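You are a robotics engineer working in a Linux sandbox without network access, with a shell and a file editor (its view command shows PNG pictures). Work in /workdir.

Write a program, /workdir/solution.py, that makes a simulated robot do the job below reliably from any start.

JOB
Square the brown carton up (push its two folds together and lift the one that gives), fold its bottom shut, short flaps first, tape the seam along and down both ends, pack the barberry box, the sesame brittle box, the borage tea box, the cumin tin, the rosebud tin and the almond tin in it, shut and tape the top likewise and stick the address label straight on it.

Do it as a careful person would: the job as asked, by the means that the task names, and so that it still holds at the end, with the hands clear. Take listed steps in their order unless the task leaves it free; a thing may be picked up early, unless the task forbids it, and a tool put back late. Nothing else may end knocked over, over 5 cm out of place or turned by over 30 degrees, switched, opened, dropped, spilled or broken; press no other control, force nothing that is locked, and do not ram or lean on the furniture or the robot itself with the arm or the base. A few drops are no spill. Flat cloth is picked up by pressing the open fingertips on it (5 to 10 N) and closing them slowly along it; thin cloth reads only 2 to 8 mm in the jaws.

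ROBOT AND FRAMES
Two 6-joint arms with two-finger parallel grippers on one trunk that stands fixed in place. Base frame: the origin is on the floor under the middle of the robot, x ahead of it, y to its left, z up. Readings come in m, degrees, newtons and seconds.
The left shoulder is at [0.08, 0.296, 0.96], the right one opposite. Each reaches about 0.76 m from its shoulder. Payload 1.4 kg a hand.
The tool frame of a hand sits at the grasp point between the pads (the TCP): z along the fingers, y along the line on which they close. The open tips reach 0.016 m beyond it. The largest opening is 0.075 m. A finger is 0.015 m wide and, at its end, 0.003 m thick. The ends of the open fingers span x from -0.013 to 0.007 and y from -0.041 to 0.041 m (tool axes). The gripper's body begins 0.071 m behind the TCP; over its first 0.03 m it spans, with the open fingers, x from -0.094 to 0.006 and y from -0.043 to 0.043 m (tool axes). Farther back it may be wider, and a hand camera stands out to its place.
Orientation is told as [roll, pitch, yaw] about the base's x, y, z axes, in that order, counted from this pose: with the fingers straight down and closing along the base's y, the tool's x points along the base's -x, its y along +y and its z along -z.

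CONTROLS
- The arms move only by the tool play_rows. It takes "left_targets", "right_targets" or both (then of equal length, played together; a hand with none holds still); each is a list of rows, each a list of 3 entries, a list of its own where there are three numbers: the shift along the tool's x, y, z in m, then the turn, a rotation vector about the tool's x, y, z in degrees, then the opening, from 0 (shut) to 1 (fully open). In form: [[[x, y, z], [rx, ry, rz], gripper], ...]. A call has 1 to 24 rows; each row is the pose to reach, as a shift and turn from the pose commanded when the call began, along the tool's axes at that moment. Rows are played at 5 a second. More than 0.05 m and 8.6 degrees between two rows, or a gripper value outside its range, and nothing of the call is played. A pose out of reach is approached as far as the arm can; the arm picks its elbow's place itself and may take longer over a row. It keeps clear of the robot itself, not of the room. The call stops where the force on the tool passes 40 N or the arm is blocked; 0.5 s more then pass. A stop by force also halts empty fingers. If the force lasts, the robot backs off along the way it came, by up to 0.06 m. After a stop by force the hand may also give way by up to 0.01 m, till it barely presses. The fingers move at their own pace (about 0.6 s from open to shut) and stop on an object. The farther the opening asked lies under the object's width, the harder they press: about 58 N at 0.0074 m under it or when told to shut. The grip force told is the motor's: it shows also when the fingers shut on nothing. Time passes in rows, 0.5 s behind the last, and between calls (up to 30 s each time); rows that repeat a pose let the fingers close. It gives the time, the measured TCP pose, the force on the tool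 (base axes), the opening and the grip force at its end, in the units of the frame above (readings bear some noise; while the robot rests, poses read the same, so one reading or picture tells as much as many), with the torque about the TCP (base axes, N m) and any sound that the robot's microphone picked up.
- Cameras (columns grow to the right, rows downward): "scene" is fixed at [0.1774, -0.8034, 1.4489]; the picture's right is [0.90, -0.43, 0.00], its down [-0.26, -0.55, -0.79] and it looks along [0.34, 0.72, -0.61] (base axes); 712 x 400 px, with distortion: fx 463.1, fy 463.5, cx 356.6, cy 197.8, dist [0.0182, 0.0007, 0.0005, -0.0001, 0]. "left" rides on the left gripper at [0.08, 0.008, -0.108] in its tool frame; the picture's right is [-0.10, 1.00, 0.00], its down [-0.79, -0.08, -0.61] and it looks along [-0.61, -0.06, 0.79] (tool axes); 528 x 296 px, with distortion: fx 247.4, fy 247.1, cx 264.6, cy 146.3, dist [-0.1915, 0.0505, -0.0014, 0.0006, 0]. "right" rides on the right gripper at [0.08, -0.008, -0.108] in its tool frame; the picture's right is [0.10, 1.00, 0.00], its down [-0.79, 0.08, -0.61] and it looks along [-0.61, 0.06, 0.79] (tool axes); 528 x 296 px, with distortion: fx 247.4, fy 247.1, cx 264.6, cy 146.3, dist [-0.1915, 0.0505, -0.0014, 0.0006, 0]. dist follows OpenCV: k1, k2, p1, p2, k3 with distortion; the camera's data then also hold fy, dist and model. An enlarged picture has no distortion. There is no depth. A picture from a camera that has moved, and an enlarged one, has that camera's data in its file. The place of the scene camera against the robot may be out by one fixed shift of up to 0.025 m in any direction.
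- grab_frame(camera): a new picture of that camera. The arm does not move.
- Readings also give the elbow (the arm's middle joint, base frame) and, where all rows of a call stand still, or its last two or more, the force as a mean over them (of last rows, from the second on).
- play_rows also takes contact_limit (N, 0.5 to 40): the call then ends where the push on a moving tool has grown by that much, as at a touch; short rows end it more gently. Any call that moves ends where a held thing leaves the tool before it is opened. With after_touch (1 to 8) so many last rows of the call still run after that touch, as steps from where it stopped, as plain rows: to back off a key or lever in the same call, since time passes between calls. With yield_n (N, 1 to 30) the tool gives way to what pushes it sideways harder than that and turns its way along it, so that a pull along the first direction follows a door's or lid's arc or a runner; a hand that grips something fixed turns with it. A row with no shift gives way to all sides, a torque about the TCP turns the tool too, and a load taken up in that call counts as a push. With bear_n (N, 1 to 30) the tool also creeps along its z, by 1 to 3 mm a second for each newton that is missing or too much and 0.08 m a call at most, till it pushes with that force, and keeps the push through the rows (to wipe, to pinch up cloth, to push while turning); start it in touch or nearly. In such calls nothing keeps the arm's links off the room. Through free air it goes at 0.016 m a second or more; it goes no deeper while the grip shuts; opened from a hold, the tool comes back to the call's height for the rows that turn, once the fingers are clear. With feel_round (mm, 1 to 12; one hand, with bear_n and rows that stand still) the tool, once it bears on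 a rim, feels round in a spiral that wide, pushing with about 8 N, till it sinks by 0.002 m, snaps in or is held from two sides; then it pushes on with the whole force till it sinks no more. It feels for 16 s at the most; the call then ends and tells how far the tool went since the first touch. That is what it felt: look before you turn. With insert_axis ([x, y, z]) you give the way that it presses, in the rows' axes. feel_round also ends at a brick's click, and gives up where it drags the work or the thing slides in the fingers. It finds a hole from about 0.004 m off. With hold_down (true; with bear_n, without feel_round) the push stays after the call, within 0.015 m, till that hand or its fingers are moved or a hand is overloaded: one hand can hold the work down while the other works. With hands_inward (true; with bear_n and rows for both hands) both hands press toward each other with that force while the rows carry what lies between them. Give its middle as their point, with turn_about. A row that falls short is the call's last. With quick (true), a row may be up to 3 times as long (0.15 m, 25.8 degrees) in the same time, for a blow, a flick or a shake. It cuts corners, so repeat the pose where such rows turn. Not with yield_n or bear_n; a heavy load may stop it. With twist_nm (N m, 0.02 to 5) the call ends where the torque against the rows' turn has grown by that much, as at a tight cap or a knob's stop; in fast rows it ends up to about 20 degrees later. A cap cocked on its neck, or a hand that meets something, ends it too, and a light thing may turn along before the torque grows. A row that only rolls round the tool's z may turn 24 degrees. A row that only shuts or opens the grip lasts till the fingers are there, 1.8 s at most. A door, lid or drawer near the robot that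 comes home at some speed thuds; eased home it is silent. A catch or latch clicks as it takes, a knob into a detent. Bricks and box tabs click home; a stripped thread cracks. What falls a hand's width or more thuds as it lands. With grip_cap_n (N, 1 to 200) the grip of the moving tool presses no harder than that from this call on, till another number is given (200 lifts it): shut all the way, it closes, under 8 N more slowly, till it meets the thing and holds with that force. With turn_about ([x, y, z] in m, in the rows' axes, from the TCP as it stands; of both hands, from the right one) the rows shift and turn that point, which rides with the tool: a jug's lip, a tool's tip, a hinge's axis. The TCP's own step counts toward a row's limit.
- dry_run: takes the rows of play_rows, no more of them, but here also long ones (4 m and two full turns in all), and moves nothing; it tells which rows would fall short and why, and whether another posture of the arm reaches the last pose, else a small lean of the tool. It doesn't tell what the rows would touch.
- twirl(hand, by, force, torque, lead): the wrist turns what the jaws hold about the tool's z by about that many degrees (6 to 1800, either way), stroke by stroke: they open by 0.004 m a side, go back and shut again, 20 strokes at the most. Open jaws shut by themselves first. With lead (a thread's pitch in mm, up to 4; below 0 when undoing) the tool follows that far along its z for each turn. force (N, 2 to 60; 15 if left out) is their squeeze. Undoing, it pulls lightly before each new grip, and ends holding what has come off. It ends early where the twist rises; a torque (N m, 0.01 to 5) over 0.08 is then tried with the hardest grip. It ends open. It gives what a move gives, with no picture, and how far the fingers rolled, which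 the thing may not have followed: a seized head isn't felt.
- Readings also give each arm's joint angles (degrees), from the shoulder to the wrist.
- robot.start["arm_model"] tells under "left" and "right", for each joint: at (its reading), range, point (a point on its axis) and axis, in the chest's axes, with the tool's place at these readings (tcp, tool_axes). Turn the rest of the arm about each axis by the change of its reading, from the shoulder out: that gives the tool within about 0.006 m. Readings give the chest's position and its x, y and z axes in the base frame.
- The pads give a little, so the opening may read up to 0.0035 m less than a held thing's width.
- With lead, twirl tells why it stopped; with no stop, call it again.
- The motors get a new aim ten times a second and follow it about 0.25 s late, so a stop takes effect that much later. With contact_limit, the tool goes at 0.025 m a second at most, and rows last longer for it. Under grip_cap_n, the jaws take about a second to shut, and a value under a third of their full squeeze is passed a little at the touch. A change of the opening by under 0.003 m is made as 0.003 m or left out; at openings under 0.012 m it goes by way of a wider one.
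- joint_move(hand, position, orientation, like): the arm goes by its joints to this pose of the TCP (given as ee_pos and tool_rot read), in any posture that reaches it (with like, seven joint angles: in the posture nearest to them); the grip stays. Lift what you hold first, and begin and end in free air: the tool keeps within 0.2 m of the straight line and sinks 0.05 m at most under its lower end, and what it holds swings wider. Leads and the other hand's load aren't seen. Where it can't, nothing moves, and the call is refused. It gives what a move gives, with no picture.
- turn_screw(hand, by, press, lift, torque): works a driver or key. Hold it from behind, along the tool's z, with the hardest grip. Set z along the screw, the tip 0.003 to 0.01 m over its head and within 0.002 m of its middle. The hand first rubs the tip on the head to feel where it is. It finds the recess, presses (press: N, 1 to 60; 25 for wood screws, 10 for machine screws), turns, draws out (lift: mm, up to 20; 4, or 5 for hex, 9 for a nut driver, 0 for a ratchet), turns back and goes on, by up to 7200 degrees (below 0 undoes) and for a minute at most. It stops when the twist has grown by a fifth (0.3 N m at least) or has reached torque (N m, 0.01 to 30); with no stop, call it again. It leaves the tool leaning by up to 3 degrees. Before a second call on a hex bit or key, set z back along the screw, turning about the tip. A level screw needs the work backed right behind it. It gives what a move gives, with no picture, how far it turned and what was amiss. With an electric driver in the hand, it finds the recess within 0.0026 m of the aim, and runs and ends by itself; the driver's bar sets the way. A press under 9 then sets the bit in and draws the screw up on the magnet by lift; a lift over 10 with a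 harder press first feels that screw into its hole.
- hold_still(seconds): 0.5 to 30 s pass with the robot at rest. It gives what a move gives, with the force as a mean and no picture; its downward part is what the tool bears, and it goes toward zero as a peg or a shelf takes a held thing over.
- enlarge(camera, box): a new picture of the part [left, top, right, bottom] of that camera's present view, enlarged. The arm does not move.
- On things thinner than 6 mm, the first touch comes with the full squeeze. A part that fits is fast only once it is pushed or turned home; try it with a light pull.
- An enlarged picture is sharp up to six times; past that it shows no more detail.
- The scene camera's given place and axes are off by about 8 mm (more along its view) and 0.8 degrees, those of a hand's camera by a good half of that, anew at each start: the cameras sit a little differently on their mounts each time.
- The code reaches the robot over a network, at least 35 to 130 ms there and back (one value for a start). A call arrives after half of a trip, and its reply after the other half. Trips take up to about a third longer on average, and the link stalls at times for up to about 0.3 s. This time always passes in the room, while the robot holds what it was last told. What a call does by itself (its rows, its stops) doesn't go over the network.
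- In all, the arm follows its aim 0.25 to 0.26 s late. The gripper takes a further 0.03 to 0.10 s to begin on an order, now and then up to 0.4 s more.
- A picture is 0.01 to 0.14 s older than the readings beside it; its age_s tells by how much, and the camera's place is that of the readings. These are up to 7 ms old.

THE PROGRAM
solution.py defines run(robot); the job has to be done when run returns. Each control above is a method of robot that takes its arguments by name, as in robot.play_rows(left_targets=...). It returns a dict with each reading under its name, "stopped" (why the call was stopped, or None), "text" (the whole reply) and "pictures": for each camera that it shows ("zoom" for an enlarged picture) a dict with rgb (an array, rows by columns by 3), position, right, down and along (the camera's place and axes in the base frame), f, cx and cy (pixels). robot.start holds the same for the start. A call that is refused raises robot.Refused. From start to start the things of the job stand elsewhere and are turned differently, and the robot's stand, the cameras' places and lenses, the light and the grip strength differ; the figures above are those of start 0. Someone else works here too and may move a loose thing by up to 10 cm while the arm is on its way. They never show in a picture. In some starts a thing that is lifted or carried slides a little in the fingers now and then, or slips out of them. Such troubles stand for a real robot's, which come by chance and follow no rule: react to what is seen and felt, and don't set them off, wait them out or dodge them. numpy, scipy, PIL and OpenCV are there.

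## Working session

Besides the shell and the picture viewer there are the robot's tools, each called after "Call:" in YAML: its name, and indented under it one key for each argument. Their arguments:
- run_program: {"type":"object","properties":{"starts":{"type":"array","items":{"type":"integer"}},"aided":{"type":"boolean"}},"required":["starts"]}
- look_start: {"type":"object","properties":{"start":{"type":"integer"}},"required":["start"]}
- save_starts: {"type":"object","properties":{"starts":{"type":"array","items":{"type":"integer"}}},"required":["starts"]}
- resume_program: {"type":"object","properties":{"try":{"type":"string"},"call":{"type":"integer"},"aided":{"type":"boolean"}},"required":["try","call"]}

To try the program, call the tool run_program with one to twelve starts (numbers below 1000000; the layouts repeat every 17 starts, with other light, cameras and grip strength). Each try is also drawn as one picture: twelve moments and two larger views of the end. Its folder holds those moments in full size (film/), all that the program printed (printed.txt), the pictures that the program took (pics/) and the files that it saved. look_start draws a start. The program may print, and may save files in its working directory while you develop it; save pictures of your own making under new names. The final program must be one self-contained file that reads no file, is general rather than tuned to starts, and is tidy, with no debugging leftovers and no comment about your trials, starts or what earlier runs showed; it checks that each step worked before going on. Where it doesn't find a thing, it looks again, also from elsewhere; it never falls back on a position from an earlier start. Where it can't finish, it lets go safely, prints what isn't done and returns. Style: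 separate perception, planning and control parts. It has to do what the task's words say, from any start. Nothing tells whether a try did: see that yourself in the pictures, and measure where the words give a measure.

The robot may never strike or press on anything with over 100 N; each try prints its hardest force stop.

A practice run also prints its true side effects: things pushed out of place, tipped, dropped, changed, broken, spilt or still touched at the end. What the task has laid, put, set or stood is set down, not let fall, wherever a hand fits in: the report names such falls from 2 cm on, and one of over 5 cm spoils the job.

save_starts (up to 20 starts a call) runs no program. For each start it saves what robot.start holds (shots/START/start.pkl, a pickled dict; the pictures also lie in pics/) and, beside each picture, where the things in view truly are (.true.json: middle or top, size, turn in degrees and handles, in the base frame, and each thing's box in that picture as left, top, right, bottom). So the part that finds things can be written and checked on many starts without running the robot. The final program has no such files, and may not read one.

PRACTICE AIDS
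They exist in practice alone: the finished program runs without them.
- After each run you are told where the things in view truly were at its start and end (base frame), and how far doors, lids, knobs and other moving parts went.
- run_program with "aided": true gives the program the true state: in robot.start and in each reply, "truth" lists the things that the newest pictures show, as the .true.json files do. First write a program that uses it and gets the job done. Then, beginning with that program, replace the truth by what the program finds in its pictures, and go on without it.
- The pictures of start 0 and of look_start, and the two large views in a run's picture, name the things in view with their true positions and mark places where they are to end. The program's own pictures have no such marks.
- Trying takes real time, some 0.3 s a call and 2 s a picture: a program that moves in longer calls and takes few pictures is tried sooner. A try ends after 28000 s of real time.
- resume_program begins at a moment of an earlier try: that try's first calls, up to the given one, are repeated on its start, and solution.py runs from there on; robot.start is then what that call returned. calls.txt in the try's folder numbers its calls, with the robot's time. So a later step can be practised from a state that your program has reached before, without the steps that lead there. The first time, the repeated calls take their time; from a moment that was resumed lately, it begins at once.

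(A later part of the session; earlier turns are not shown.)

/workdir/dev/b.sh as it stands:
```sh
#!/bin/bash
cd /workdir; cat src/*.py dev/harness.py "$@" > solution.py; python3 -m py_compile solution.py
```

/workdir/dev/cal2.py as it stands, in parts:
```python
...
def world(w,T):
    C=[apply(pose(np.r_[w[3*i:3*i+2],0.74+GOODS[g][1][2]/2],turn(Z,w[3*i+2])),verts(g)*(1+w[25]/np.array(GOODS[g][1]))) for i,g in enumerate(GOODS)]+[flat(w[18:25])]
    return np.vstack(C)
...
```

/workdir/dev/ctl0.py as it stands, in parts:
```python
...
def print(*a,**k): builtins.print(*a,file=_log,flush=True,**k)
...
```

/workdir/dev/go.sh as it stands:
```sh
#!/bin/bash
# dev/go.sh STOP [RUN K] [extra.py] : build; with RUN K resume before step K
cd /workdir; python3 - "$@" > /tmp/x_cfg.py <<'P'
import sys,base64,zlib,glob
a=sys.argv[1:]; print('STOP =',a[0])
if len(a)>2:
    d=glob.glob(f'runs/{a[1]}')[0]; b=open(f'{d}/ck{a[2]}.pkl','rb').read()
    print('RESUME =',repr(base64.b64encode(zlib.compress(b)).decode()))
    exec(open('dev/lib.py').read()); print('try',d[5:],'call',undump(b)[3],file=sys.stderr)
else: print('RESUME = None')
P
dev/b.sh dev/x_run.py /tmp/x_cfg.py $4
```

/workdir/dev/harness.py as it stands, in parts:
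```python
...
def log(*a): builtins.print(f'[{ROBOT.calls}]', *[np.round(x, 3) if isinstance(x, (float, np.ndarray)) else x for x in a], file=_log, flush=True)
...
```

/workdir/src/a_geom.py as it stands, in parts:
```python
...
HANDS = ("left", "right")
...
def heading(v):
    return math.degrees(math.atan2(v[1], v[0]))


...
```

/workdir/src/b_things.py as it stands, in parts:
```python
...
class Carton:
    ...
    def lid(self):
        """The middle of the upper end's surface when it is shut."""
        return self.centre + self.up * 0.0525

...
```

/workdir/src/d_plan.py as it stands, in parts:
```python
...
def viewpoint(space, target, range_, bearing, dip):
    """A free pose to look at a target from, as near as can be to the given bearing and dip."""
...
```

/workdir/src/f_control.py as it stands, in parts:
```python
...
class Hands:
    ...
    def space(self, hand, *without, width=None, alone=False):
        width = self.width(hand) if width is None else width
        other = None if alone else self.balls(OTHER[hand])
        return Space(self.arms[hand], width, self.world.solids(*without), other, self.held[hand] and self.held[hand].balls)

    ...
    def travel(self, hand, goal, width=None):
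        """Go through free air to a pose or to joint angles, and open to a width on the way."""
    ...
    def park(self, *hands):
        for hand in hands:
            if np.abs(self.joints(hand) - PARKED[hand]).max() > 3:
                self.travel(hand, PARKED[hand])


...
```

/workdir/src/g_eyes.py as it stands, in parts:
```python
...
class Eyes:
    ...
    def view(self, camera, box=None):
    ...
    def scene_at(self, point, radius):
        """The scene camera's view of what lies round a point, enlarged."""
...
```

```bash
cd /workdir; cat src/h_work.py; cat src/g_eyes.py
```

```text
# ======================================================================================
# The job, piece by piece
# ======================================================================================

class Work:
    """What all pieces of the job share."""

    def __init__(self, hands, eyes):
        self.hands, self.eyes, self.world = hands, eyes, hands.world

    def ease(self, ways, width, *without, enough=0.02, carried=None):
        """How comfortably the hands take their poses among the things on the table."""
        return ease_of(self.hands.arms, ways, self.world.solids(*without)[1:], width, enough, carried)

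    def way_in(self, hand, p, by=0.075):
        return way_in(self.hands.arms[hand], p, by)

    def pick(self, name, plan, width, opening, squeeze, weight):
        """Take a loose thing. plan() gives the hand, the grip, and the pose to close in, both in the thing's frame."""
        hands, places = self.hands, self.world.places
        for _ in range(4):
            hand, grip, closing = plan()
            planned = places[name]
            hands.travel(hand, self.way_in(hand, planned @ closing)[0], opening)
            if not self.eyes.spot(name, [self.eyes.view(hand)]):
                self.eyes.seek(name, hand)
            elif gap(planned @ closing, places[name] @ closing)[0] < 0.012:
                break
        else:
            raise Trouble(f"the {name} does not stay in place")
        way = self.way_in(hand, places[name] @ closing)
        hands.move(**{hand: way})
        hands.settle(hand)
        hands.take_hold(name, width, squeeze, hand)
        hands.held[hand] = Held(name, inverse(grip), weight, GUN_MIDDLE * (name == GUN))
        lifted = shifted(places.pop(name) @ closing, Z * 0.02)
        hands.move(**{hand: [lifted, self.way_in(hand, lifted, 0.055)[0]]})
        hands.check_hold(name, width, hand)
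        return hand

    def put(self, hand, place, width, opening):
        """Set what a hand holds down on the table."""
        hands, held = self.hands, self.hands.held[hand]
        way = self.way_in(hand, place @ inverse(held.place))
        hands.arrive(None, **{hand: way[:2] + [shifted(way[2], Z * 0.006)]})
        hands.check_hold(held.name, width, hand)
        hands.held[hand], self.world.places[held.name] = None, place
        hands.move(0.006, **{hand: Aim(way[2], -Z * 0.5)})
        hands.set_grip(**{hand: opening})
        hands.move(**{hand: way[::-1]})


class Goods(Work):
    """The boxes and tins."""

    SQUEEZE, WEIGHT = 14, 0.7

    def clear(self):
        """Set the goods that are in the way, or hard to get at, where they can be packed from."""
        world, flat = self.world, Flat(self.hands, self.eyes)
        reserved = np.vstack([flat.swept(), self.work_room()])
        pending = [name for name in GOODS if name in world.places and (
            Obstacles(solids_of(name, world.places[name])).distance(reserved) < 0.015 or not self.packable(name, world.places[name], True))]
        pending.sort(key=lambda name: -np.linalg.norm(world.places[name][:3, 3] - ARM_BASE["left"]))
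        needed = {name: self.hand_room(name) for name in pending}

        def kept_free(name):
            return np.vstack([reserved] + [needed[other] for other in pending if other != name])

        while pending:
            name = best_of(pending, lambda name: self.plan_fetch(name, kept_free(name))[0], "the goods", 0.6)
            self.fetch(name, kept_free(name))
            pending.remove(name)

    def hand_room(self, name):
        """Balls that fill the room which the left hand needs near the table to take a good."""
        poses = [self.world.places[name] @ closing for _, closing in fetching_grips(name)]
        p = best_of(poses, lambda p: max(1e-3, self.grip_ease(name, "left", p, True)), f"the {name}", 0.7)
        balls = put(p, hand_balls(75))
        return balls[balls[:, 2] - balls[:, 3] < TABLE + 0.06]

    @staticmethod
    def work_room():
        spots = (SHORT_SPOT, LONG_SPOT, PACKING_SPOT)
        return np.array([(x, y, TABLE + 0.02, 0.155) for x, y, _ in spots])

    def opening(self, name):
        return min(FULL_OPENING, width_of(name) + 0.022)

    def grip_ease(self, name, hand, p, alone=False):
        without = list(GOODS) if alone else [name]
        return self.ease({hand: self.way_in(hand, p)}, self.opening(name), *without, "carton", enough=0.012)

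    def packing_spin(self, name, place, alone=False):
        """The ease of the best packing grip on a good at a place, and that grip's spin."""
        return max((self.grip_ease(name, "left", place @ packing_grip(name, spin), alone), spin) for spin in spins_of(name))

    def packable(self, name, place, alone=False):
        return self.packing_spin(name, place, alone)[0] > 0.5

    def free_places(self, name, reserved):
        """Places on the table's left part, the roomiest and handiest first."""
        world = self.world
        others = Obstacles(world.solids(name)[1:])
        options = []
        for x, y in itertools.product(np.arange(0.24, 0.6, 0.025), np.arange(0.2, 0.7, 0.025)):
            point = vec(x, y, TABLE + GOODS[name].half[2])
            ball, radial = np.r_[point, GOODS[name].half[0]][None], point - ARM_BASE["left"]
            room = min(balls_apart(ball, reserved) * 3 - 0.045, others.distance(ball), world.room_on_table(point) * 2 - 0.07)
            if room > 0.02:
                cost = abs(np.linalg.norm(radial[:2]) - 0.38) * 0.2 - min(room, 0.055)
                options += [(cost + abs(skew) * 0.0003, lying(x, y, heading(radial) + 90 + skew, point[2])) for skew in (0, 25, -25)]
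        return [place for _, place in sorted(options, key=lambda option: option[0])]

    def plan_fetch(self, name, reserved):
        """Ease, hand, grip, closing pose and new place for moving a good."""
        place, targets, best = self.world.places[name], self.free_places(name, reserved)[:45], (0, None, None, None, None)
        targets = list(itertools.islice((t for t in targets if self.packable(name, t)), 8))
        for (grip, closing), hand in itertools.product(fetching_grips(name), HANDS):
            first = self.grip_ease(name, hand, place @ closing)
            for target, spin in itertools.product(targets if first > best[0] else (), spins_of(name)):
                turned = target @ pose(axes=turn(Z, spin))
                ease = min(first, self.grip_ease(name, hand, turned @ grip))
                if ease > best[0]:
                    best = ease, hand, grip, closing, turned
                if ease == first:
                    break
            if best[0] > 0.7:
                break
        return best

    def fetch(self, name, reserved):
        plans = []

        def plan():
            plans.append(best_of([self.plan_fetch(name, reserved)], lambda found: found[0], f"the {name}"))
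            return plans[-1][1:4]

        hand = self.pick(name, plan, width_of(name), self.opening(name), self.SQUEEZE, self.WEIGHT)
        log('fetch', name, hand, plans[-1][0], plans[-1][4][:2, 3], self.hands.width(hand))  #D
        self.put(hand, plans[-1][4], width_of(name), self.opening(name))

    def pack(self, name):
        world, hands = self.world, self.hands
        hands.park("right")
        self.eyes.seek(name, "left")
        if not self.packable(name, world.places[name]):
            self.fetch(name, self.work_room())

        def plan():
            ease, spin = self.packing_spin(name, world.places[name])
            if ease <= 0:
                raise Trouble(f"there is no room to take the {name}")
            return "left", packing_grip(name, spin), packing_grip(name, spin)

        self.pick(name, plan, width_of(name), self.opening(name), self.SQUEEZE, self.WEIGHT)
        arm = hands.arms["left"]
        hands.travel("left", way_into_carton(arm, world.carton, name)[0])
        way = way_into_carton(arm, world.carton, name)
        hands.move(left=way[1])
        hands.settle("left")
        hands.move(left=way[2:])
        hands.check_hold(name, width_of(name), "left")
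        log('packed', name, mm(hands.lag('left')), hands.width('left'))  #D
        hands.set_grip(left=width_of(name) + 0.006)
        hands.held["left"] = None
        world.packed.append(name)
        hands.move(left=way[::-1])


class Flat(Work):
    """From the flat carton to a tube that stands."""

    def look(self, shear=None, doubt=0.5):
        eyes = self.eyes
        eyes.carton_on_side(eyes.views_of_carton(), shear, doubt)

    def plan_lift(self, carton, without):
        """The ease, hand and lean for standing a squared carton up."""
        def ease(hand, lean):
            grip = lifting_grip(carton, hand, lean)
            way = [backed(grip, 0.04), grip] + standing_up(carton, hand, lean)
            return self.ease({hand: way}, FULL_OPENING, "carton", *without, enough=0.01) - abs(lean - 30) * 0.005

        return max((ease(hand, lean) - 0.05 * (hand == "left"), hand, lean) for hand in HANDS for lean in (30, 40, 50))

    def spot(self):
        """Where the flat carton is to be squared."""
        now = self.world.carton
        x, y = now.wall("front")[0][:2]

        def ease(carton):
            poses = [fold_pushers(carton, angle=angle, spare=spare) for angle, spare in ((0, 0.02), (50, 0), (110, 0))]
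            pushing = self.ease({hand: [p[hand] for p in poses] for hand in HANDS}, 0, "carton", *GOODS, enough=0.012)
            return min(pushing, self.plan_lift(carton.opened(52), GOODS)[0] * 1.6) if pushing > 0 else pushing

        places = sorted(itertools.product((0.445, 0.46), np.arange(0.02, 0.25, 0.02)), key=lambda p: math.hypot(p[0] - x, p[1] - y))
        options = [now] * bool(0.43 < x < 0.47 and abs(heading(now.u) - 90) < 8) + [Carton.on_side(*p, 90, now.shear) for p in places]
        return best_of(options, ease, "squaring the carton", 0.8)

    @staticmethod
    def sliding(start, goal):
        """Steps of the flat carton: first to its left, then round and on."""
        a, b = (vec(*c.wall("front")[0][:2], heading(c.u)) for c in (start, goal))
        aside = vec(a[0], max(a[1], b[1]), a[2])
        return [Carton.on_side(*values, start.shear) for values in (a, *between(a, aside, 2), *between(aside, b, 4))]

    def swept(self):
        """Balls that fill the room which the flat carton and the left hand will need."""
        steps = self.sliding(self.world.carton, self.spot())
        hand = [put(fold_pushers(c, spare=0.02)["left"], hand_balls(0)) for c in (steps[0], steps[-1])]
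        return np.vstack([balls_of(c.solids()) for c in steps[::2]] + hand)

    def pushing_plan(self, steps):
        """The fold_pushers' settings for as many of the steps as can be made in one go."""
        styles = sorted(itertools.product((38, 25, 12), (0, 20, -15, 35)), key=lambda style: abs(style[0] - 38) + abs(style[1]))
        for count in range(len(steps), 1, -1):
            def ease(hand, offset, lean, pitch):
                poses = [fold_pushers(c, (lean, lean), (pitch, pitch), offset, spare=0.012)[hand] for c in steps[:count]]
                return self.ease({hand: poses}, 0, "carton", enough=0.012) - (abs(lean - 38) + abs(pitch)) * 0.004

            plans = [(offset, [max((ease(hand, offset, *style), *style) for style in styles) for hand in HANDS])
                     for offset in (0, 0.04, -0.04, 0.075, -0.075, 0.11, -0.11)]
            offset, (left, right) = max(plans, key=lambda plan: min(plan[1])[0] - abs(plan[0]))
            if min(left, right)[0] > 0.15:
                return steps[:count], ((left[1], right[1]), (left[2], right[2]), offset)
        raise Trouble("there is no room for the hands at the carton's folds")

    def reach_folds(self, *style, higher=0.0):
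        """Bring the fingertips against the folds; tells how to shift them for the table's height as it was felt."""
        hands = self.hands

        def poses(spare, rise):
            return {hand: shifted(p, rise[hand]) for hand, p in fold_pushers(self.world.carton, *style, spare=spare).items()}

        near = fold_pushers(self.world.carton, *style, spare=0.013)
        hands.arrive(0, **{hand: self.way_in(hand, near[hand], 0.06) for hand in HANDS})
        hands.move(0.005, **{hand: Aim(shifted(p, Z * (TABLE + 0.001 - tips_of(p)[2])), -Z * 4) for hand, p in near.items()})
        rise = {hand: Z * (np.clip(-hands.lag(hand)[2], -0.008, 0.008) + higher * (hand == "right")) for hand in HANDS}
        hands.move(0.005, **poses(0.013, rise))
        hands.move(0.004, **poses(0.002, rise))
        hands.settle(*HANDS, within=0.001)
        hands.move(0.003, **poses(-0.004, rise))
        log('rise', mm([r[2] for r in rise.values()]), [mm(hands.lag(h)) for h in HANDS])  #D
        return rise

    def leave_folds(self):
        hands, u = self.hands, self.world.carton.u
        hands.move(0.008, **{hand: shifted(hands.pose(hand), SIDE[hand] * u * 0.006 + Z * 0.004) for hand in HANDS})
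        hands.move(**{hand: self.way_in(hand, hands.aims[hand].pose, 0.06)[0] for hand in HANDS})

    def slide(self):
        hands = self.hands
        for _ in range(5):
            self.look(doubt=2)
            goal = self.spot()
            if gap(goal.place, self.world.carton.place)[0] < 0.012 and gap(goal.place, self.world.carton.place)[1] < 6:
                return
            steps, style = self.pushing_plan(self.sliding(self.world.carton, goal))
            log('slide', len(steps), style, goal.wall('front')[0])  #D
            rise = self.reach_folds(*style)

            def aims(carton, force, spare=0.0):
                return {hand: Aim(shifted(p, rise[hand] - Z * 0.001), -(SIDE[hand] * carton.u + Z * 0.2) * force)
                        for hand, p in fold_pushers(carton, *style, spare=spare).items()}

            hands.move(0.006, **aims(steps[0], 5))
            log('clamped', [mm(hands.lag(h)) for h in HANDS])  #D
            hands.move(0.012, **{hand: [aims(c, 5)[hand] for c in steps] for hand in HANDS})
            log('slid', [mm(hands.lag(h)) for h in HANDS])  #D
            self.world.carton = steps[-1]
            self.leave_folds()
        raise Trouble("the carton does not slide into place")

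    def square(self):
        """The right fold gives only to a push on its very crease: the fingertip's height is corrected by each failure."""
        higher = 0.0
        for _ in range(6):
            self.slide()
            correction = self.push_folds(higher)
            higher += correction
            if not correction:
                self.look(doubt=15)
                if self.world.carton.shear > 35:
                    return
        raise Trouble("the carton does not open")

    def push_folds(self, higher):
        """Push the folds together, lift the right one and lead it over beyond square; else tell how to change the height."""
        hands, carton = self.hands, self.world.carton
        rise = self.reach_folds(higher=higher)

        def push(angle, force, lift=0.06, step=0.005):
            """Tells how much closer the fingertips are than the folds would be at this angle."""
            poses = fold_pushers(carton, angle=angle)
            line = unit(tips_of(poses["right"]) - tips_of(poses["left"]))
            ways = (-carton.u - Z * 0.1, carton.u + Z * lift) if angle <= 45 else (-carton.u * 0.75 - Z * 0.25, -line)
            hands.move(step, **{hand: Aim(shifted(poses[hand], rise[hand]), way * force) for hand, way in zip(HANDS, ways)})
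            closer = (hands.lag("right") - hands.lag("left")) @ line
            log('push', angle, force, mm(closer), mm(hands.lag('left')), mm(hands.lag('right')))  #D
            return closer - force * 0.00025

        flat = push(0, 5, -0.15)
        for angle, force in ((8, 6), (8, 12), (10, 17), (13, 19), (24, 17), (24, 22), (24, 27)):
            closer = flat if flat > 0.015 else push(angle, force, 0.06 * (force > 6))
            if closer > 0.018 or flat > 0.015 or (angle == 24 and closer > flat - 0.003):
                break
        slipped = max(flat + 0.003, closer) > 0.018
        if slipped or closer < flat - 0.003:
            push(0, 4, 0, 0.01)
            self.leave_folds()
            return -0.0015 if slipped else 0.0012
        for angle, force in ((32, 8), (45, 5), (55, 4), (66, 4), (77, 4), (88, 4), (97, 4), (107, 4)):
            push(angle, force, step=0.008)
        left, right = (hands.aims[hand].pose for hand in HANDS)
        hands.move(0.008, left=left, right=shifted(right, (Z - carton.u) * 0.03))
        self.world.carton = carton.opened(52)
        hands.move(left=self.way_in("left", left)[0], right=relaxed(hands.arms["right"], shifted(right, Z * 0.03 - carton.u * 0.13)))
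        return 0

    def stand_up(self):
        """Lift the tube by its upper bottom flap, until it stands bottom up."""
        hands, carton = self.hands, self.world.carton
        _, hand, lean = self.plan_lift(carton, ())
        hands.park(OTHER[hand])
        grip = lifting_grip(carton, hand, lean)
        hands.arrive(FULL_OPENING, **{hand: [backed(grip, 0.04), grip]})
        hands.move(0.007, {hand: 0}, {"grip_cap_n": 25}, **{hand: shifted(grip, Z * 0.045)})
        way = standing_up(carton, hand, lean)
        hands.move(**{hand: shifted(grip, Z * 0.06)})
        hands.take_hold("flap", FLAP_READING, 25, hand)
        hands.move(0.012, **{hand: way})
        hands.check_hold("flap", FLAP_READING, hand)
        centre = way[-1][:3, 3] + carton.up * 0.075 * sind(carton.shear) + carton.u * 0.075 * cosd(carton.shear)
        self.world.carton = Carton.standing(*centre[:2], heading(carton.u), carton.shear)
        hands.set_grip(**{hand: 0.04})
        hands.move(**{hand: self.way_in(hand, way[-1], 0.065)[1::-1]})


# ======================================================================================
# Looking: taking pictures, and the first survey
# ======================================================================================

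# Postures high over the table that show all of it, and move every joint widely.
TOUR = {
    "left": [(32, -34, 157, 21, -50, 94), (23, 10, 151, -77, -53, 81), (-24, -42, 128, 59, 50, 93), (-25, -6, 128, 31, 58, 101),
             (-47, 0, 125, 27, 56, 97), (-46, 22, 108, 68, 71, 44), (-51, 9, 117, 23, 26, 12), (-55, 54, 47, 76, 39, -96),
             (-54, 22, 100, 55, 24, -102), (-34, -51, 124, 67, -9, -101), (-41, -49, 134, 64, 18, -84), (6, -2, 162, -28, -73, -101),
             (12, 33, 99, 67, -67, -59), (33, 35, 74, 60, -30, 32), (44, 22, 95, 53, -32, 56), (43, -4, 103, 67, -27, 43)],
    "right": [(-39, 22, 85, 77, 27, -34), (-41, 30, 83, 70, 52, -44), (-5, 37, 99, 28, 70, 89), (36, 16, 74, 67, 12, 108),
              (43, 4, 124, -24, -16, 105), (42, -42, 120, 76, -3, 72), (30, -31, 152, 10, 3, -41), (53, -5, 154, 11, -72, -83),
              (21, 15, 111, 51, -60, -78), (49, 33, 103, 57, -73, -66), (43, 10, 87, 77, -42, -70), (7, 30, 86, 51, 38, -83),
              (-38, 2, 151, -41, 72, -107), (-28, 25, 139, -69, 64, -76), (-6, -17, 136, 20, 8, 6), (-13, -47, 120, 74, 42, 58)],
}


def arm_parts(arm, q, width):
    """The corners of the convex parts of an arm."""
    points, tool = arm_frames(arm.hand, q)
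    ball = np.vstack([np.eye(3), -np.eye(3), UNIT_BLOCK / math.sqrt(3)]) * 1.1
    wrist = arm_balls(Arm(arm.hand), q, 0)[-LINK_BALLS - len(WRIST_BALLS):-LINK_BALLS]
    camera = apply(tool, [(-0.01, 0, -0.12), (0.092, 0, -0.115)])
    parts = [apply(tool, part) for part in hand_parts(width)]
    parts += [np.vstack([points[k] + ball * 0.045, points[k + 1] + ball * 0.045]) for k in (0, 1)]
    parts += [np.vstack([row[:3] + ball * row[3] for row in wrist] + [apply(tool, (-0.044, 0, -0.09)) + ball * 0.03]),
              np.vstack([camera[0] + ball * 0.008, camera[1] + ball * 0.008]), camera[1] + ball * 0.025]
    return [apply(arm.stand, part) for part in parts]


class Eyes:
    def __init__(self, hands):
        self.hands, self.calibration, self.white, self.overview = hands, Calibration(), {}, None

    def view(self, camera, box=None):
        robot, hands = self.hands.robot, self.hands
        reply = robot.grab_frame(camera=camera) if box is None else robot.enlarge(camera=camera, box=box)
        view = View(camera, reply["pictures"][camera if box is None else "zoom"])
        view.robot = {hand: (hands.angles[hand] + hands.slack(hand), hands.width(hand)) for hand in HANDS}
        if camera in HANDS:
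            view.joints, view.mount = view.robot[camera][0], inverse(hands.read_pose(camera)) @ view.told
        elif box is None:
            self.overview = view
        return self.finish(view)

    def finish(self, view):
        """Set a view's place, screens and colours by what is known now."""
        view.place = self.calibration.place(view)
        parts = []
        for hand, (q, width) in view.robot.items():
            arm = self.calibration.arms[hand]
            parts += arm_parts(arm, q + arm.offsets, width)[:3 if hand == view.camera else None]
        view.screen(parts)
        if view.classes is None and view.camera in self.white:
            view.develop(self.white[view.camera])
        return view

    def scene_at(self, point, radius):
        """The scene camera's view of what lies round a point, enlarged."""
        whole = self.overview
        whole.place = self.calibration.place(whole)
        middle, half = whole.project(point)[0], radius * whole.focal[0] / max(0.1, whole.local(point)[0, 2])
        half = np.minimum(whole.size * max(half / whole.size[1], 1 / 12), (whole.size - 1) / 2)
        middle = np.clip(middle, half, whole.size - 1 - half)
        return self.view("scene", [int(v) for v in (*(middle - half), *(middle + half))])

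    def tour(self):
        views = [self.view("scene")] + [self.scene_at(vec(0.45, y, TABLE), 0.2) for y in (-0.35, 0, 0.35)]
        for hand in HANDS:
            for posture in TOUR[hand]:
                self.hands.travel(hand, vec(*posture), 0)
                views.append(self.view(hand))
            self.hands.park(hand)
        return views

    def adopt(self, calibration, views):
        self.calibration = calibration
        self.hands.arms = calibration.arms
        for view in views:
            self.finish(view)

    def survey(self, views):
        """Calibrate on the tour's views and fill the world with what they show."""
        world, matches = self.hands.world, Matches(views)
        self.adopt(self.calibration.by_features(views, matches), views)
        self.white = {camera: table_colour([v for v in views if v.camera == camera]) for camera in HANDS + ("scene",)}
        close = [view for view in map(self.finish, views) if view.camera in HANDS]
        for reaches in ((10, 6), (5, 4, 3), ()):
            world.outline = find_table(close)
            self.find_all(close)
            shapes = [(solids_of(name, place), place[:3, 3]) for name, place in world.places.items()]
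            shapes += [(world.carton.solids(), world.carton.centre)] if world.carton else []
            for reach in reaches:
                self.adopt(self.calibration.by_outlines(views, matches, shapes, reach), views)
        world.fixed = [slab((world.outline[:, 0].min() - 0.01, -1, 0), (1.2, 1, TABLE))]
        world.fixed += find_tall_things(matches.points(self.calibration.places(views)), world.outline)

    def find_all(self, views):
        """Look for every thing that is not known yet, and fit the others anew."""
        world = self.hands.world
        world.carton = find_flat_carton(views, self.free_cells("carton"))
        for name in (GUN, LABEL, *GOODS):
            place = find_thing(name, views, self.free_cells(name), world.solids(name, "carton")[2:], 0.22)
            if place is not None:
                world.places[name] = place

    # Looking again as the work goes on

    def view_from(self, hand, point, range_=0.33, dip=55, swing=0):
        """Take a hand to where it sees a point, and look."""
        bearing = heading(point - ARM_BASE[hand]) + swing
        self.hands.travel(hand, viewpoint(self.hands.space(hand), point, range_, bearing, dip))
        return self.view(hand)

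    def spot(self, name, views):
        """Fit a loose thing where it was, or seek it anywhere in the views; whether it was found."""
        world = self.hands.world
        others = world.solids(name)[1:]
        if name in world.places:
            place, fit = fit_thing(name, world.places[name], views, (0.01, 0.01, 8), others, reaches=(0.012, 0.008, 0.005))
            if fit.good(0.7):
                world.places[name] = place
                return True
        place = find_thing(name, views, self.free_cells(name), others, 0.55)
        if place is not None:
            world.places[name] = place
        return place is not None

    def free_cells(self, name):
        """The cells of the table where a thing may be, which leaves out things of like colour."""
        world = self.hands.world
        area = cells_in(world.outline, -0.02)
        if name in GOODS and GUN in world.places:
            for solid in solids_of(GUN, world.places[GUN])[1:3]:
                area &= ~cells_near(solid.place[:3, 3], solid.half.max() + 0.005)
        if name in GOODS and LABEL in world.places:
            area &= ~cells_near(apply(world.places[LABEL], X * 0.026), 0.08)
        return area

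    def seek(self, name, hand):
        """Look for a thing from more and more places."""
        views = []
        last = self.hands.world.places.get(name, pose((0.42, 0.3 * SIDE[hand], TABLE)))
        middle = vec(*middle_of(name, last)[:2], TABLE)
        for who, point, range_, swing in ((hand, middle, 0.3, 0), (hand, middle, 0.36, 40), (hand, middle, 0.36, -40),
                                          (hand, vec(0.45, 0.1 * SIDE[hand], TABLE), 0.4, 0),
                                          (hand, vec(0.45, 0.45 * SIDE[hand], TABLE), 0.4, 0)):
            views.append(self.view_from(who, point, range_, 65, swing))
            if self.spot(name, views):
                return
        raise Trouble(f"the {name} is not to be seen")

    def fit_carton(self, shape, guess, spread, views):
        """Fit the carton as shape(*values) gives it, from the guess or from places round it."""
        world = self.hands.world
        others = world.solids("carton")[1:]
        best = None
        for step in ((0, 0), (0.04, 0), (-0.04, 0), (0, 0.04), (0, -0.04), (0.07, 0.07), (0.07, -0.07), (-0.07, 0.07), (-0.07, -0.07)):
            start = np.array(guess, float)
            start[:2] += step
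            fit = Fit(lambda values: shape(*values).solids(), start, spread, views, (0.04, 0.025, 0.015, 0.008, 0.005), others)
            best = fit if best is None or fit.count > best.count else best
            if best.good(0.7):
                break
        if not best.good(0.5):
            raise Trouble("the carton is not as it should be")
        world.carton = shape(*best.values)
        return best

    def views_of_carton(self):
        """A view from each hand in turn, and one from the scene camera with both hands away."""
        views, centre = [], self.hands.world.carton.centre
        self.hands.park("right")
        for hand in HANDS:
            views.append(self.view_from(hand, centre, 0.4, 48))
            self.hands.park(hand)
        return views + [self.scene_at(centre, 0.19)]

    def carton_on_side(self, views, shear=None, doubt=0.5):
        carton = self.hands.world.carton
        guess = (*carton.wall("front")[0][:2], heading(carton.u), shear or carton.shear)
        return self.fit_carton(Carton.on_side, guess, (0.03, 0.03, 10, doubt), views)

    def carton_standing(self, views, shear=0.1, flaps=(0.1, 0.1, 0.1, 0.1), spread=(0.03, 0.03, 10)):
        """shear and flaps tell by how many degrees these may differ from what is known."""
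        carton = self.hands.world.carton
        guess = (*carton.centre[:2], heading(carton.u), carton.shear, *carton.flaps.values())
        return self.fit_carton(lambda x, y, degrees, angle, *angles: Carton.standing(x, y, degrees, angle, angles, carton.foot),
                               guess, (*spread, shear, *flaps), views)
```

```bash
cd /workdir; grep -n "roll" runs/081*/log.txt | awk '{$1="";print}' | cut -c1-110 | tail -40; ls runs/081* | tr '\n' ' '; tail -15 runs/081*/printed.txt | cut -c1-200
```

```text
 roll:2309 R(-16 7.8 1.8) L(-3.0 -3.1 -1.8) C(414 -67 792) y148 t90 sh90 b:-,-,90,- t:90,90,90,90
 roll (0.0 12) (0, 0, 9) (1.0 -1.3 1.8) heard: rip
 roll:2309 R(-9.5 4.9 1.9) L(0.8 0.9 -0.3) C(414 -67 792) y148 t90 sh90 b:-,-,90,- t:90,90,90,90
 roll (14 12) (8.571428571428573, 0, 8) (-6.3 0.1 1.9) heard: rip, rip
 roll:2309 R(-5.7 3.8 1.5) L(0.5 0.4 -0.5) C(414 -67 792) y148 t90 sh90 b:-,-,90,- t:90,90,90,90
 roll (29 12) (17.142857142857146, 0, 8) (-7.7 1.1 1.5) heard: rip
 roll:2309 R(-5.2 4.2 1.0) L(0.5 0.4 -0.5) C(414 -67 792) y148 t90 sh90 b:-,-,90,- t:90,90,90,90
 roll (43 12) (25.71428571428572, 0, 8) (-4.8 1.3 1.0)
 roll:2309 R(-0.7 4.1 0.9) L(0.5 0.5 -0.6) C(414 -67 792) y148 t90 sh90 b:-,-,90,- t:90,90,90,90
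 roll (57 12) (34.28571428571429, 0, 8) (-6.7 3.0 0.9) heard: rip
 roll:2309 R(-1.1 6.0 -0.4) L(0.7 0.6 -0.6) C(414 -67 792) y148 t90 sh90 b:-,-,90,- t:90,90,90,90
 roll (71 12) (42.857142857142854, 0, 8) (-2.7 3.2 -0.4) heard: rip
 roll:2309 R(-3.2 7.3 -0.2) L(0.7 0.7 -0.6) C(414 -67 792) y148 t90 sh90 b:-,-,90,- t:90,90,90,90
 roll (86 12) (51.42857142857144, 0, 8) (0.8 2.0 -0.2)
 roll:2309 R(-2.9 9.0 0.5) L(0.7 0.7 -0.6) C(414 -67 792) y148 t90 sh90 b:-,-,90,- t:90,90,90,90
 roll (100 12) (54, 0, 8) (1.2 2.8 0.5) heard: rip
 roll:2309 R(1.2 4.0 5.3) L(0.8 0.7 -0.6) C(414 -67 792) y148 t90 sh90 b:-,-,90,- t:90,90,90,90
 roll (110 14) (54, 0, 1) (-5.5 -0.4 5.3)
 roll:2309 R(0.0 0.8 -1.4) L(0.8 0.7 -0.6) C(414 -67 792) y148 t90 sh90 b:-,-,90,- t:90,90,90,90
 roll (124 14) (54, 0, 0) (-4.0 -3.6 -1.4)
 roll:2309 R(-1.4 -3.5 -4.3) L(0.8 0.7 -0.6) C(414 -67 792) y148 t90 sh90 b:-,-,90,- t:90,90,90,90
 roll (131 -2.0) (54, 0, 0) (-3.4 -6.5 -3.7)
 roll:2309 R(-0.9 -2.0 -4.2) L(0.8 0.7 -0.6) C(414 -67 792) y148 t90 sh90 b:-,-,90,- t:90,90,90,90
 roll (131 -17) (54, 0, 0) (-1.7 -2.5 -2.2)
 roll:2309 R(-0.5 0.8 -5.3) L(1.0 0.7 -0.6) C(414 -67 792) y148 t90 sh90 b:-,-,90,- t:90,90,90,90
 roll (126 -19) (54, -2, 0) (0.8 1.2 -2.4) heard: rip
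 roll:2309 R(-2.6 1.2 -7.6) L(1.6 0.7 -0.6) C(414 -67 792) y148 t90 sh90 b:-,-,90,- t:90,90,90,90
 roll (126 -20) (52, -5.5, 0) (2.9 -0.1 -3.8)
 roll:2309 R(-2.8 -0.3 -14) L(1.6 0.8 -0.8) C(414 -67 792) y148 t90 sh90 b:-,-,90,- t:90,90,90,90
 roll (126 -33) (52, -5.5, 0) (2.2 -1.4 -8.6) heard: rip
 roll:2309 R(-4.3 -1.9 -16) L(1.6 0.8 -0.8) C(414 -67 792) y148 t90 sh90 b:-,-,90,- t:90,90,90,90
 roll (126 -45) (52, -5.5, 0) (2.7 -3.0 -7.0)
 roll:2309 R(-4.5 -2.8 -16) L(1.6 0.8 -0.7) C(414 -67 792) y148 t90 sh90 b:-,-,90,- t:90,90,90,90
 roll (126 -58) (52, -5.5, 0) (2.3 -2.7 -4.0) heard: rip, snap, rip
 roll:2309 R(-5.8 -4.9 -11) C(414 -67 792) y148 t90 sh90 b:-,-,90,- t:90,90,90,90
 roll (126 -58) (46, -5.5, 0) (2.4 -4.1 2.2)
 roll:2309 R(-6.3 -6.4 -11) C(414 -67 792) y148 t90 sh90 b:-,-,90,- t:90,90,90,90
 roll (126 -58) (40, -5.5, 0) (2.0 -4.0 1.7) heard: snap
 roll:2309 R(-1.0 0.7 0.4) L(0.9 1.0 -0.3) C(414 -67 792) y148 t90 sh90 b:-,-,90,- t:90,90,90,90
 roll (151 -55) (40, 0, 0) (1.2 6.5 12)
calls.txt ck19.pkl ck20.pkl film film.png fit_0695_carton.pkl fit_0737_carton.pkl fit_0741_tape.pkl fit_0744_tape.pkl log.txt moves.txt ov_0695_carton.jpg ov_0737_carton.jpg ov_0741_tape.jpg ov_0744_tape.jpg pics printed.txt snap_0738_done18.jpg snap_0861_done19.jpg solution.py 
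```

```bash
cd /workdir; cat > /tmp/af.py <<'E'
def after(H, E):
    c = H.world.carton
    H.park(*HANDS)
    ims = []
    for h, s in (('left', 1), ('right', -1)):
        for sg in (1, -1):
            pass
    for s in (1, -1):
        p = c.lid() + c.u * s * .115 - Z * .04
        for h in HANDS:
            try:
                q = viewpoint(H.space(h), p, 0.2, heading(-c.u * s), 35)
                H.travel(h, q); v = E.view(h); ims.append(v.rgb); H.park(h); break
            except Trouble as e: log('no view', h, s, e)
    ims += [cv2.resize(E.scene_at(c.centre, .14).rgb, (528, 296))]
    cv2.imwrite('snap_9999_after.jpg', np.hstack(ims)[:, :, ::-1])
E
grep -n "def viewpoint" -A22 src/d_plan.py; dev/go.sh 20 '081*' 20 /tmp/af.py
```

```text
166:def viewpoint(space, target, range_, bearing, dip):
167-    """A free pose to look at a target from, as near as can be to the given bearing and dip."""
168-    options = []
169-    for db, dd, dr, roll in itertools.product(range(-60, 61, 15), range(-30, 31, 10), (0, -0.05, 0.05), range(-90, 91, 45)):
170-        if 10 <= dip + dd < 90:
171-            cost = abs(db) / 30 * cosd(dip) + abs(db) / 200 + abs(dd) / 20 + abs(dr) * 12 + abs(roll) / 200
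172-            options.append((cost, level(bearing + db) * cosd(dip + dd) - Z * sind(dip + dd), range_ + dr, roll))
173-    for _, sight, far, roll in sorted(options, key=lambda option: option[0]):
174-        p = camera_on(target, sight, far, roll)
175-        if space.ease([p], 0.05) > 0.5:
176-            return p
177-    raise Trouble("there is no place to look from")
```

Call:
resume_program:
  try: "081_start13"
  call: 861
  aided: true

```text
start 13: the program ran to its end; ended at 1472 s after 10 calls; force stops 0; side effects: none; picture: runs/082_start13/film.png
truly, at the start (base frame, m): brown carton middle [0.398, 0.084, 0.742], turned -90.0 degrees; barberry box middle [0.627, 0.404, 0.758], turned -34.0 degrees; brown carton inside top [0.353, 0.084, 0.818], turned -90.0 degrees; sesame brittle box middle [0.387, 0.292, 0.755], turned 38.0 degrees; borage tea box middle [0.587, 0.266, 0.76], turned -62.0 degrees; cumin tin middle [0.424, 0.397, 0.759], turned -56.0 degrees; rosebud tin middle [0.282, 0.316, 0.76], turned 137.0 degrees; almond tin middle [0.305, 0.409, 0.76], turned -60.0 degrees; address label middle [0.558, -0.449, 0.815], turned -81.0 degrees; brown carton back bottom flap middle [0.308, -0.065, 0.751], turned to 0.0 degrees (shut 90.0, open 0.0); brown carton right bottom flap middle [0.311, -0.1, 0.744], turned to -0.0 degrees (shut 90.0, open 0.0); brown carton front bottom flap middle [0.309, 0.085, 0.742], turned to 0.0 degrees (shut 90.0, open 0.0); brown carton left bottom flap middle [0.313, 0.12, 0.748], turned to 0.0 degrees (shut 90.0, open 0.0); brown carton back wall middle [0.397, -0.066, 0.751], turned to 178.0 degrees (shut 90.0, open 0.0); brown carton right wall middle [0.396, -0.101, 0.744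], turned to 2.0 degrees (shut 90.0, open 0.0); brown carton left wall middle [0.398, 0.119, 0.748], turned to 2.0 degrees (shut 90.0, open 0.0)
truly, at the end (base frame, m): brown carton middle [0.296, 0.053, 0.792], turned 124.0 degrees; address label middle [0.558, -0.449, 0.815], turned -81.0 degrees; red tape gun middle [0.318, -0.543, 0.769], turned 35.0 degrees
truly, parts that move: brown carton back bottom flap turns from 90 (shut) to 0 (open) degrees: 0 at the start, 0 to 0 on the way, 0 at the end; brown carton right bottom flap turns from 90 (shut) to 0 (open) degrees: -0 at the start, -0 to -0 on the way, -0 at the end; brown carton front bottom flap turns from 90 (shut) to 0 (open) degrees: 0 at the start, 0 to 90 on the way, 90 at the end; brown carton left bottom flap turns from 90 (shut) to 0 (open) degrees: 0 at the start, 0 to 0 on the way, 0 at the end; brown carton back wall turns from 90 (shut) to 0 (open) degrees: 178 at the start, 90.1 to 178 on the way, 90.2 at the end; brown carton right wall turns from 90 (shut) to 0 (open) degrees: 2 at the start, 2 to 89.9 on the way, 89.8 at the end; brown carton left wall turns from 90 (shut) to 0 (open) degrees: 2 at the start, 2 to 89.9 on the way, 89.8 at the end; brown carton right top flap turns from 90 (shut) to 0 (open) degrees: 71.4 at the start, 71.4 to 95.2 on the way, 90 at the end
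```

View /workdir/runs/082_start13/snap_9999_after.jpg

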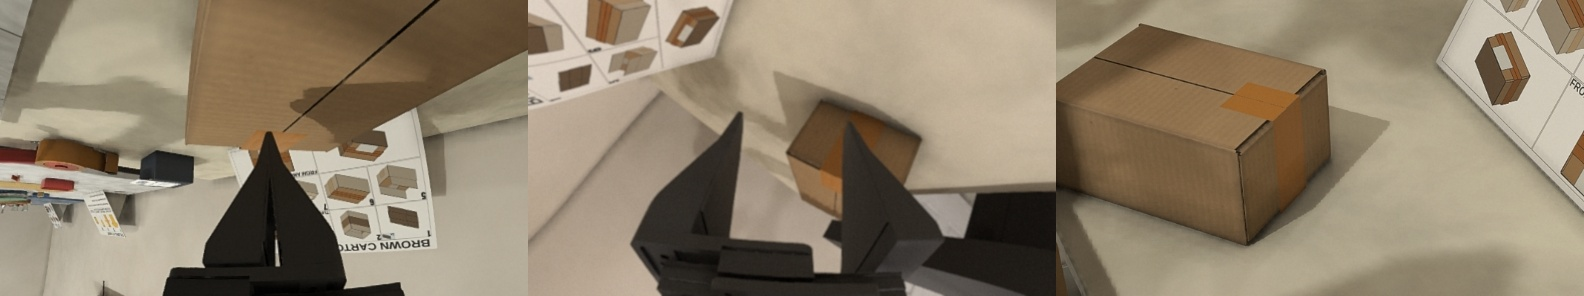

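```bash
cd /workdir; cat runs/082*/log.txt; grep " roll " runs/081*/log.txt | awk '{$1="";print}' | cut -c1-110 | head -20;  grep " roll " runs/078*/log.txt | awk '{$1="";print}' | cut -c1-110 | sed -n '1,14p;26,40p'
```

```text
[865] no view left -1 there is no place to look from
 roll (-138 -55) (0, 0, 0) (-2.7 2.0 -1.9)
 roll (-138 -55) (0, 0, 0) (-2.7 2.0 -1.5)
 roll (-126 -55) (0, 5.5, 0) (-0.7 -0.4 3.4) heard: rip
 roll (-126 -43) (0, 5.5, 0) (-1.0 0.2 8.0) heard: snap, rip
 roll (-126 -32) (0, 5.5, 0) (-0.6 0.5 4.5) heard: rip
 roll (-126 -20) (0, 5.5, 0) (-0.5 -0.2 1.1) heard: rip
 roll (-126 -8.0) (0, 5.5, 0) (-0.3 -0.0 4.0)
 roll (-126 2.0) (0, 3, 0) (-28 0.1 -7.0)
 roll (-123 12) (0, 1, 0) (-21 3.4 1.4)
 roll (-113 17) (0, 0, 0) (-3.0 -0.0 -2.3)
 roll (-102 15) (0, 0, 1) (-1.0 2.7 5.9)
 roll (-100 12) (0, 0, 9) (3.6 -1.0 2.7) heard: rip
 roll (-83 12) (0, 0, 9) (15 -3.6 2.0)
 roll (-67 12) (0, 0, 9) (14 -3.2 2.0) heard: rip
 roll (-50 12) (0, 0, 9) (6.9 -3.5 2.0) heard: rip
 roll (-33 12) (0, 0, 9) (5.4 -1.8 1.9) heard: rip
 roll (-17 12) (0, 0, 9) (3.4 -0.3 1.8) heard: rip
 roll (0.0 12) (0, 0, 9) (1.0 -1.3 1.8) heard: rip
 roll (14 12) (8.571428571428573, 0, 8) (-6.3 0.1 1.9) heard: rip, rip
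 roll (29 12) (17.142857142857146, 0, 8) (-7.7 1.1 1.5) heard: rip
 roll (-138 -55) (0, 0, 0) (-3.3 3.3 4.1)
 roll (-138 -55) (0, 0, 0) (-2.3 2.8 2.5)
 roll (-126 -55) (0, 5.5, 0) (-0.3 2.2 -1.0) heard: rip
 roll (-126 -43) (0, 5.5, 0) (-0.9 2.1 2.3)
 roll (-126 -32) (0, 5.5, 0) (-0.9 0.8 0.5) heard: rip
 roll (-126 -20) (0, 5.5, 0) (-0.4 1.0 -2.4) heard: rip
 roll (-126 -8.0) (0, 5.5, 0) (-0.7 -0.7 -2.7)
 roll (-126 2.0) (0, 3, 0) (-18 -4.1 -7.2) heard: rip
 roll (-123 12) (0, 1, 0) (-21 0.9 3.5)
 roll (-113 17) (0, 0, 0) (-3.4 0.5 5.2)
 roll (-102 15) (0, 0, 1) (-1.2 0.3 6.0)
 roll (-100 12) (0, 0, 9) (0.6 0.3 2.8)
 roll (-83 12) (0, 0, 9) (15 -2.2 2.6)
 roll (-67 12) (0, 0, 9) (17 -4.2 2.5) heard: rip
 roll (110 14) (54, 0, 1) (-3.0 -0.3 2.9)
 roll (124 14) (54, 0, 0) (-5.4 -4.4 -2.2)
 roll (131 -2.0) (54, 0, 0) (-2.2 -4.2 -4.9)
 roll (131 -17) (54, 0, 0) (-2.1 -3.0 -2.3)
 roll (126 -19) (54, -2, 0) (0.1 -1.0 -0.6)
 roll (126 -20) (52, -5.5, 0) (2.2 -1.3 -2.6) heard: rip
 roll (126 -33) (52, -5.5, 0) (2.0 -2.6 -11)
 roll (126 -45) (52, -5.5, 0) (1.9 -2.8 -7.7) heard: rip
 roll (126 -58) (52, -5.5, 0) (2.1 -3.2 -4.4) heard: rip
 roll (126 -58) (46, -5.5, 0) (1.9 -3.9 1.4)
 roll (126 -58) (40, -5.5, 0) (2.2 -4.6 1.9) heard: snap
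 roll (151 -55) (40, 0, 0) (1.0 7.3 12)
```

```bash
cd /workdir; ls runs/082*/film runs/082*/pics; python3 - <<'E'
import cv2,glob,numpy as np
a=cv2.imread('runs/081_start13/snap_0861_done19.jpg')
fs=sorted(glob.glob('runs/082_start13/film/*'))
ims=[a]+[cv2.resize(cv2.imread(f),(528,296)) for f in (fs[-6:])[:5]]
cv2.imwrite('view/a.png',np.vstack([np.hstack(ims[:3]),np.hstack(ims[3:])]))
print(fs[-6:])
E
tail -14 runs/082*/calls.txt | cut -c1-160
```

```text
runs/082_start13/film:
00_1223s.png
01_1223s.png
02_1287s.png
03_1287s.png
04_1287s.png
05_1356s.png
06_1356s.png
07_1431s.png
08_1431s.png
09_1431s.png
10_1472s.png
11_1472s.png

runs/082_start13/pics:
931_zoom.json
931_zoom.png
934_left.json
934_left.png
938_right.json
938_right.png
941_zoom.json
941_zoom.png
['runs/082_start13/film/06_1356s.png', 'runs/082_start13/film/07_1431s.png', 'runs/082_start13/film/08_1431s.png', 'runs/082_start13/film/09_1431s.png', 'runs/082_start13/film/10_1472s.png', 'runs/082_start13/film/11_1472s.png']
858 1444.1 s grab_frame
859 1445.7 s play_rows
860 1445.8 s grab_frame
861 1445.9 s enlarge
862 1449.4 s play_rows
863 1453.2 s play_rows
864 1453.2 s grab_frame
865 1457.0 s play_rows
866 1462.6 s play_rows
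867 1464.6 s play_rows
868 1464.7 s grab_frame
869 1470.3 s play_rows
870 1472.3 s play_rows
871 1472.4 s enlarge
```

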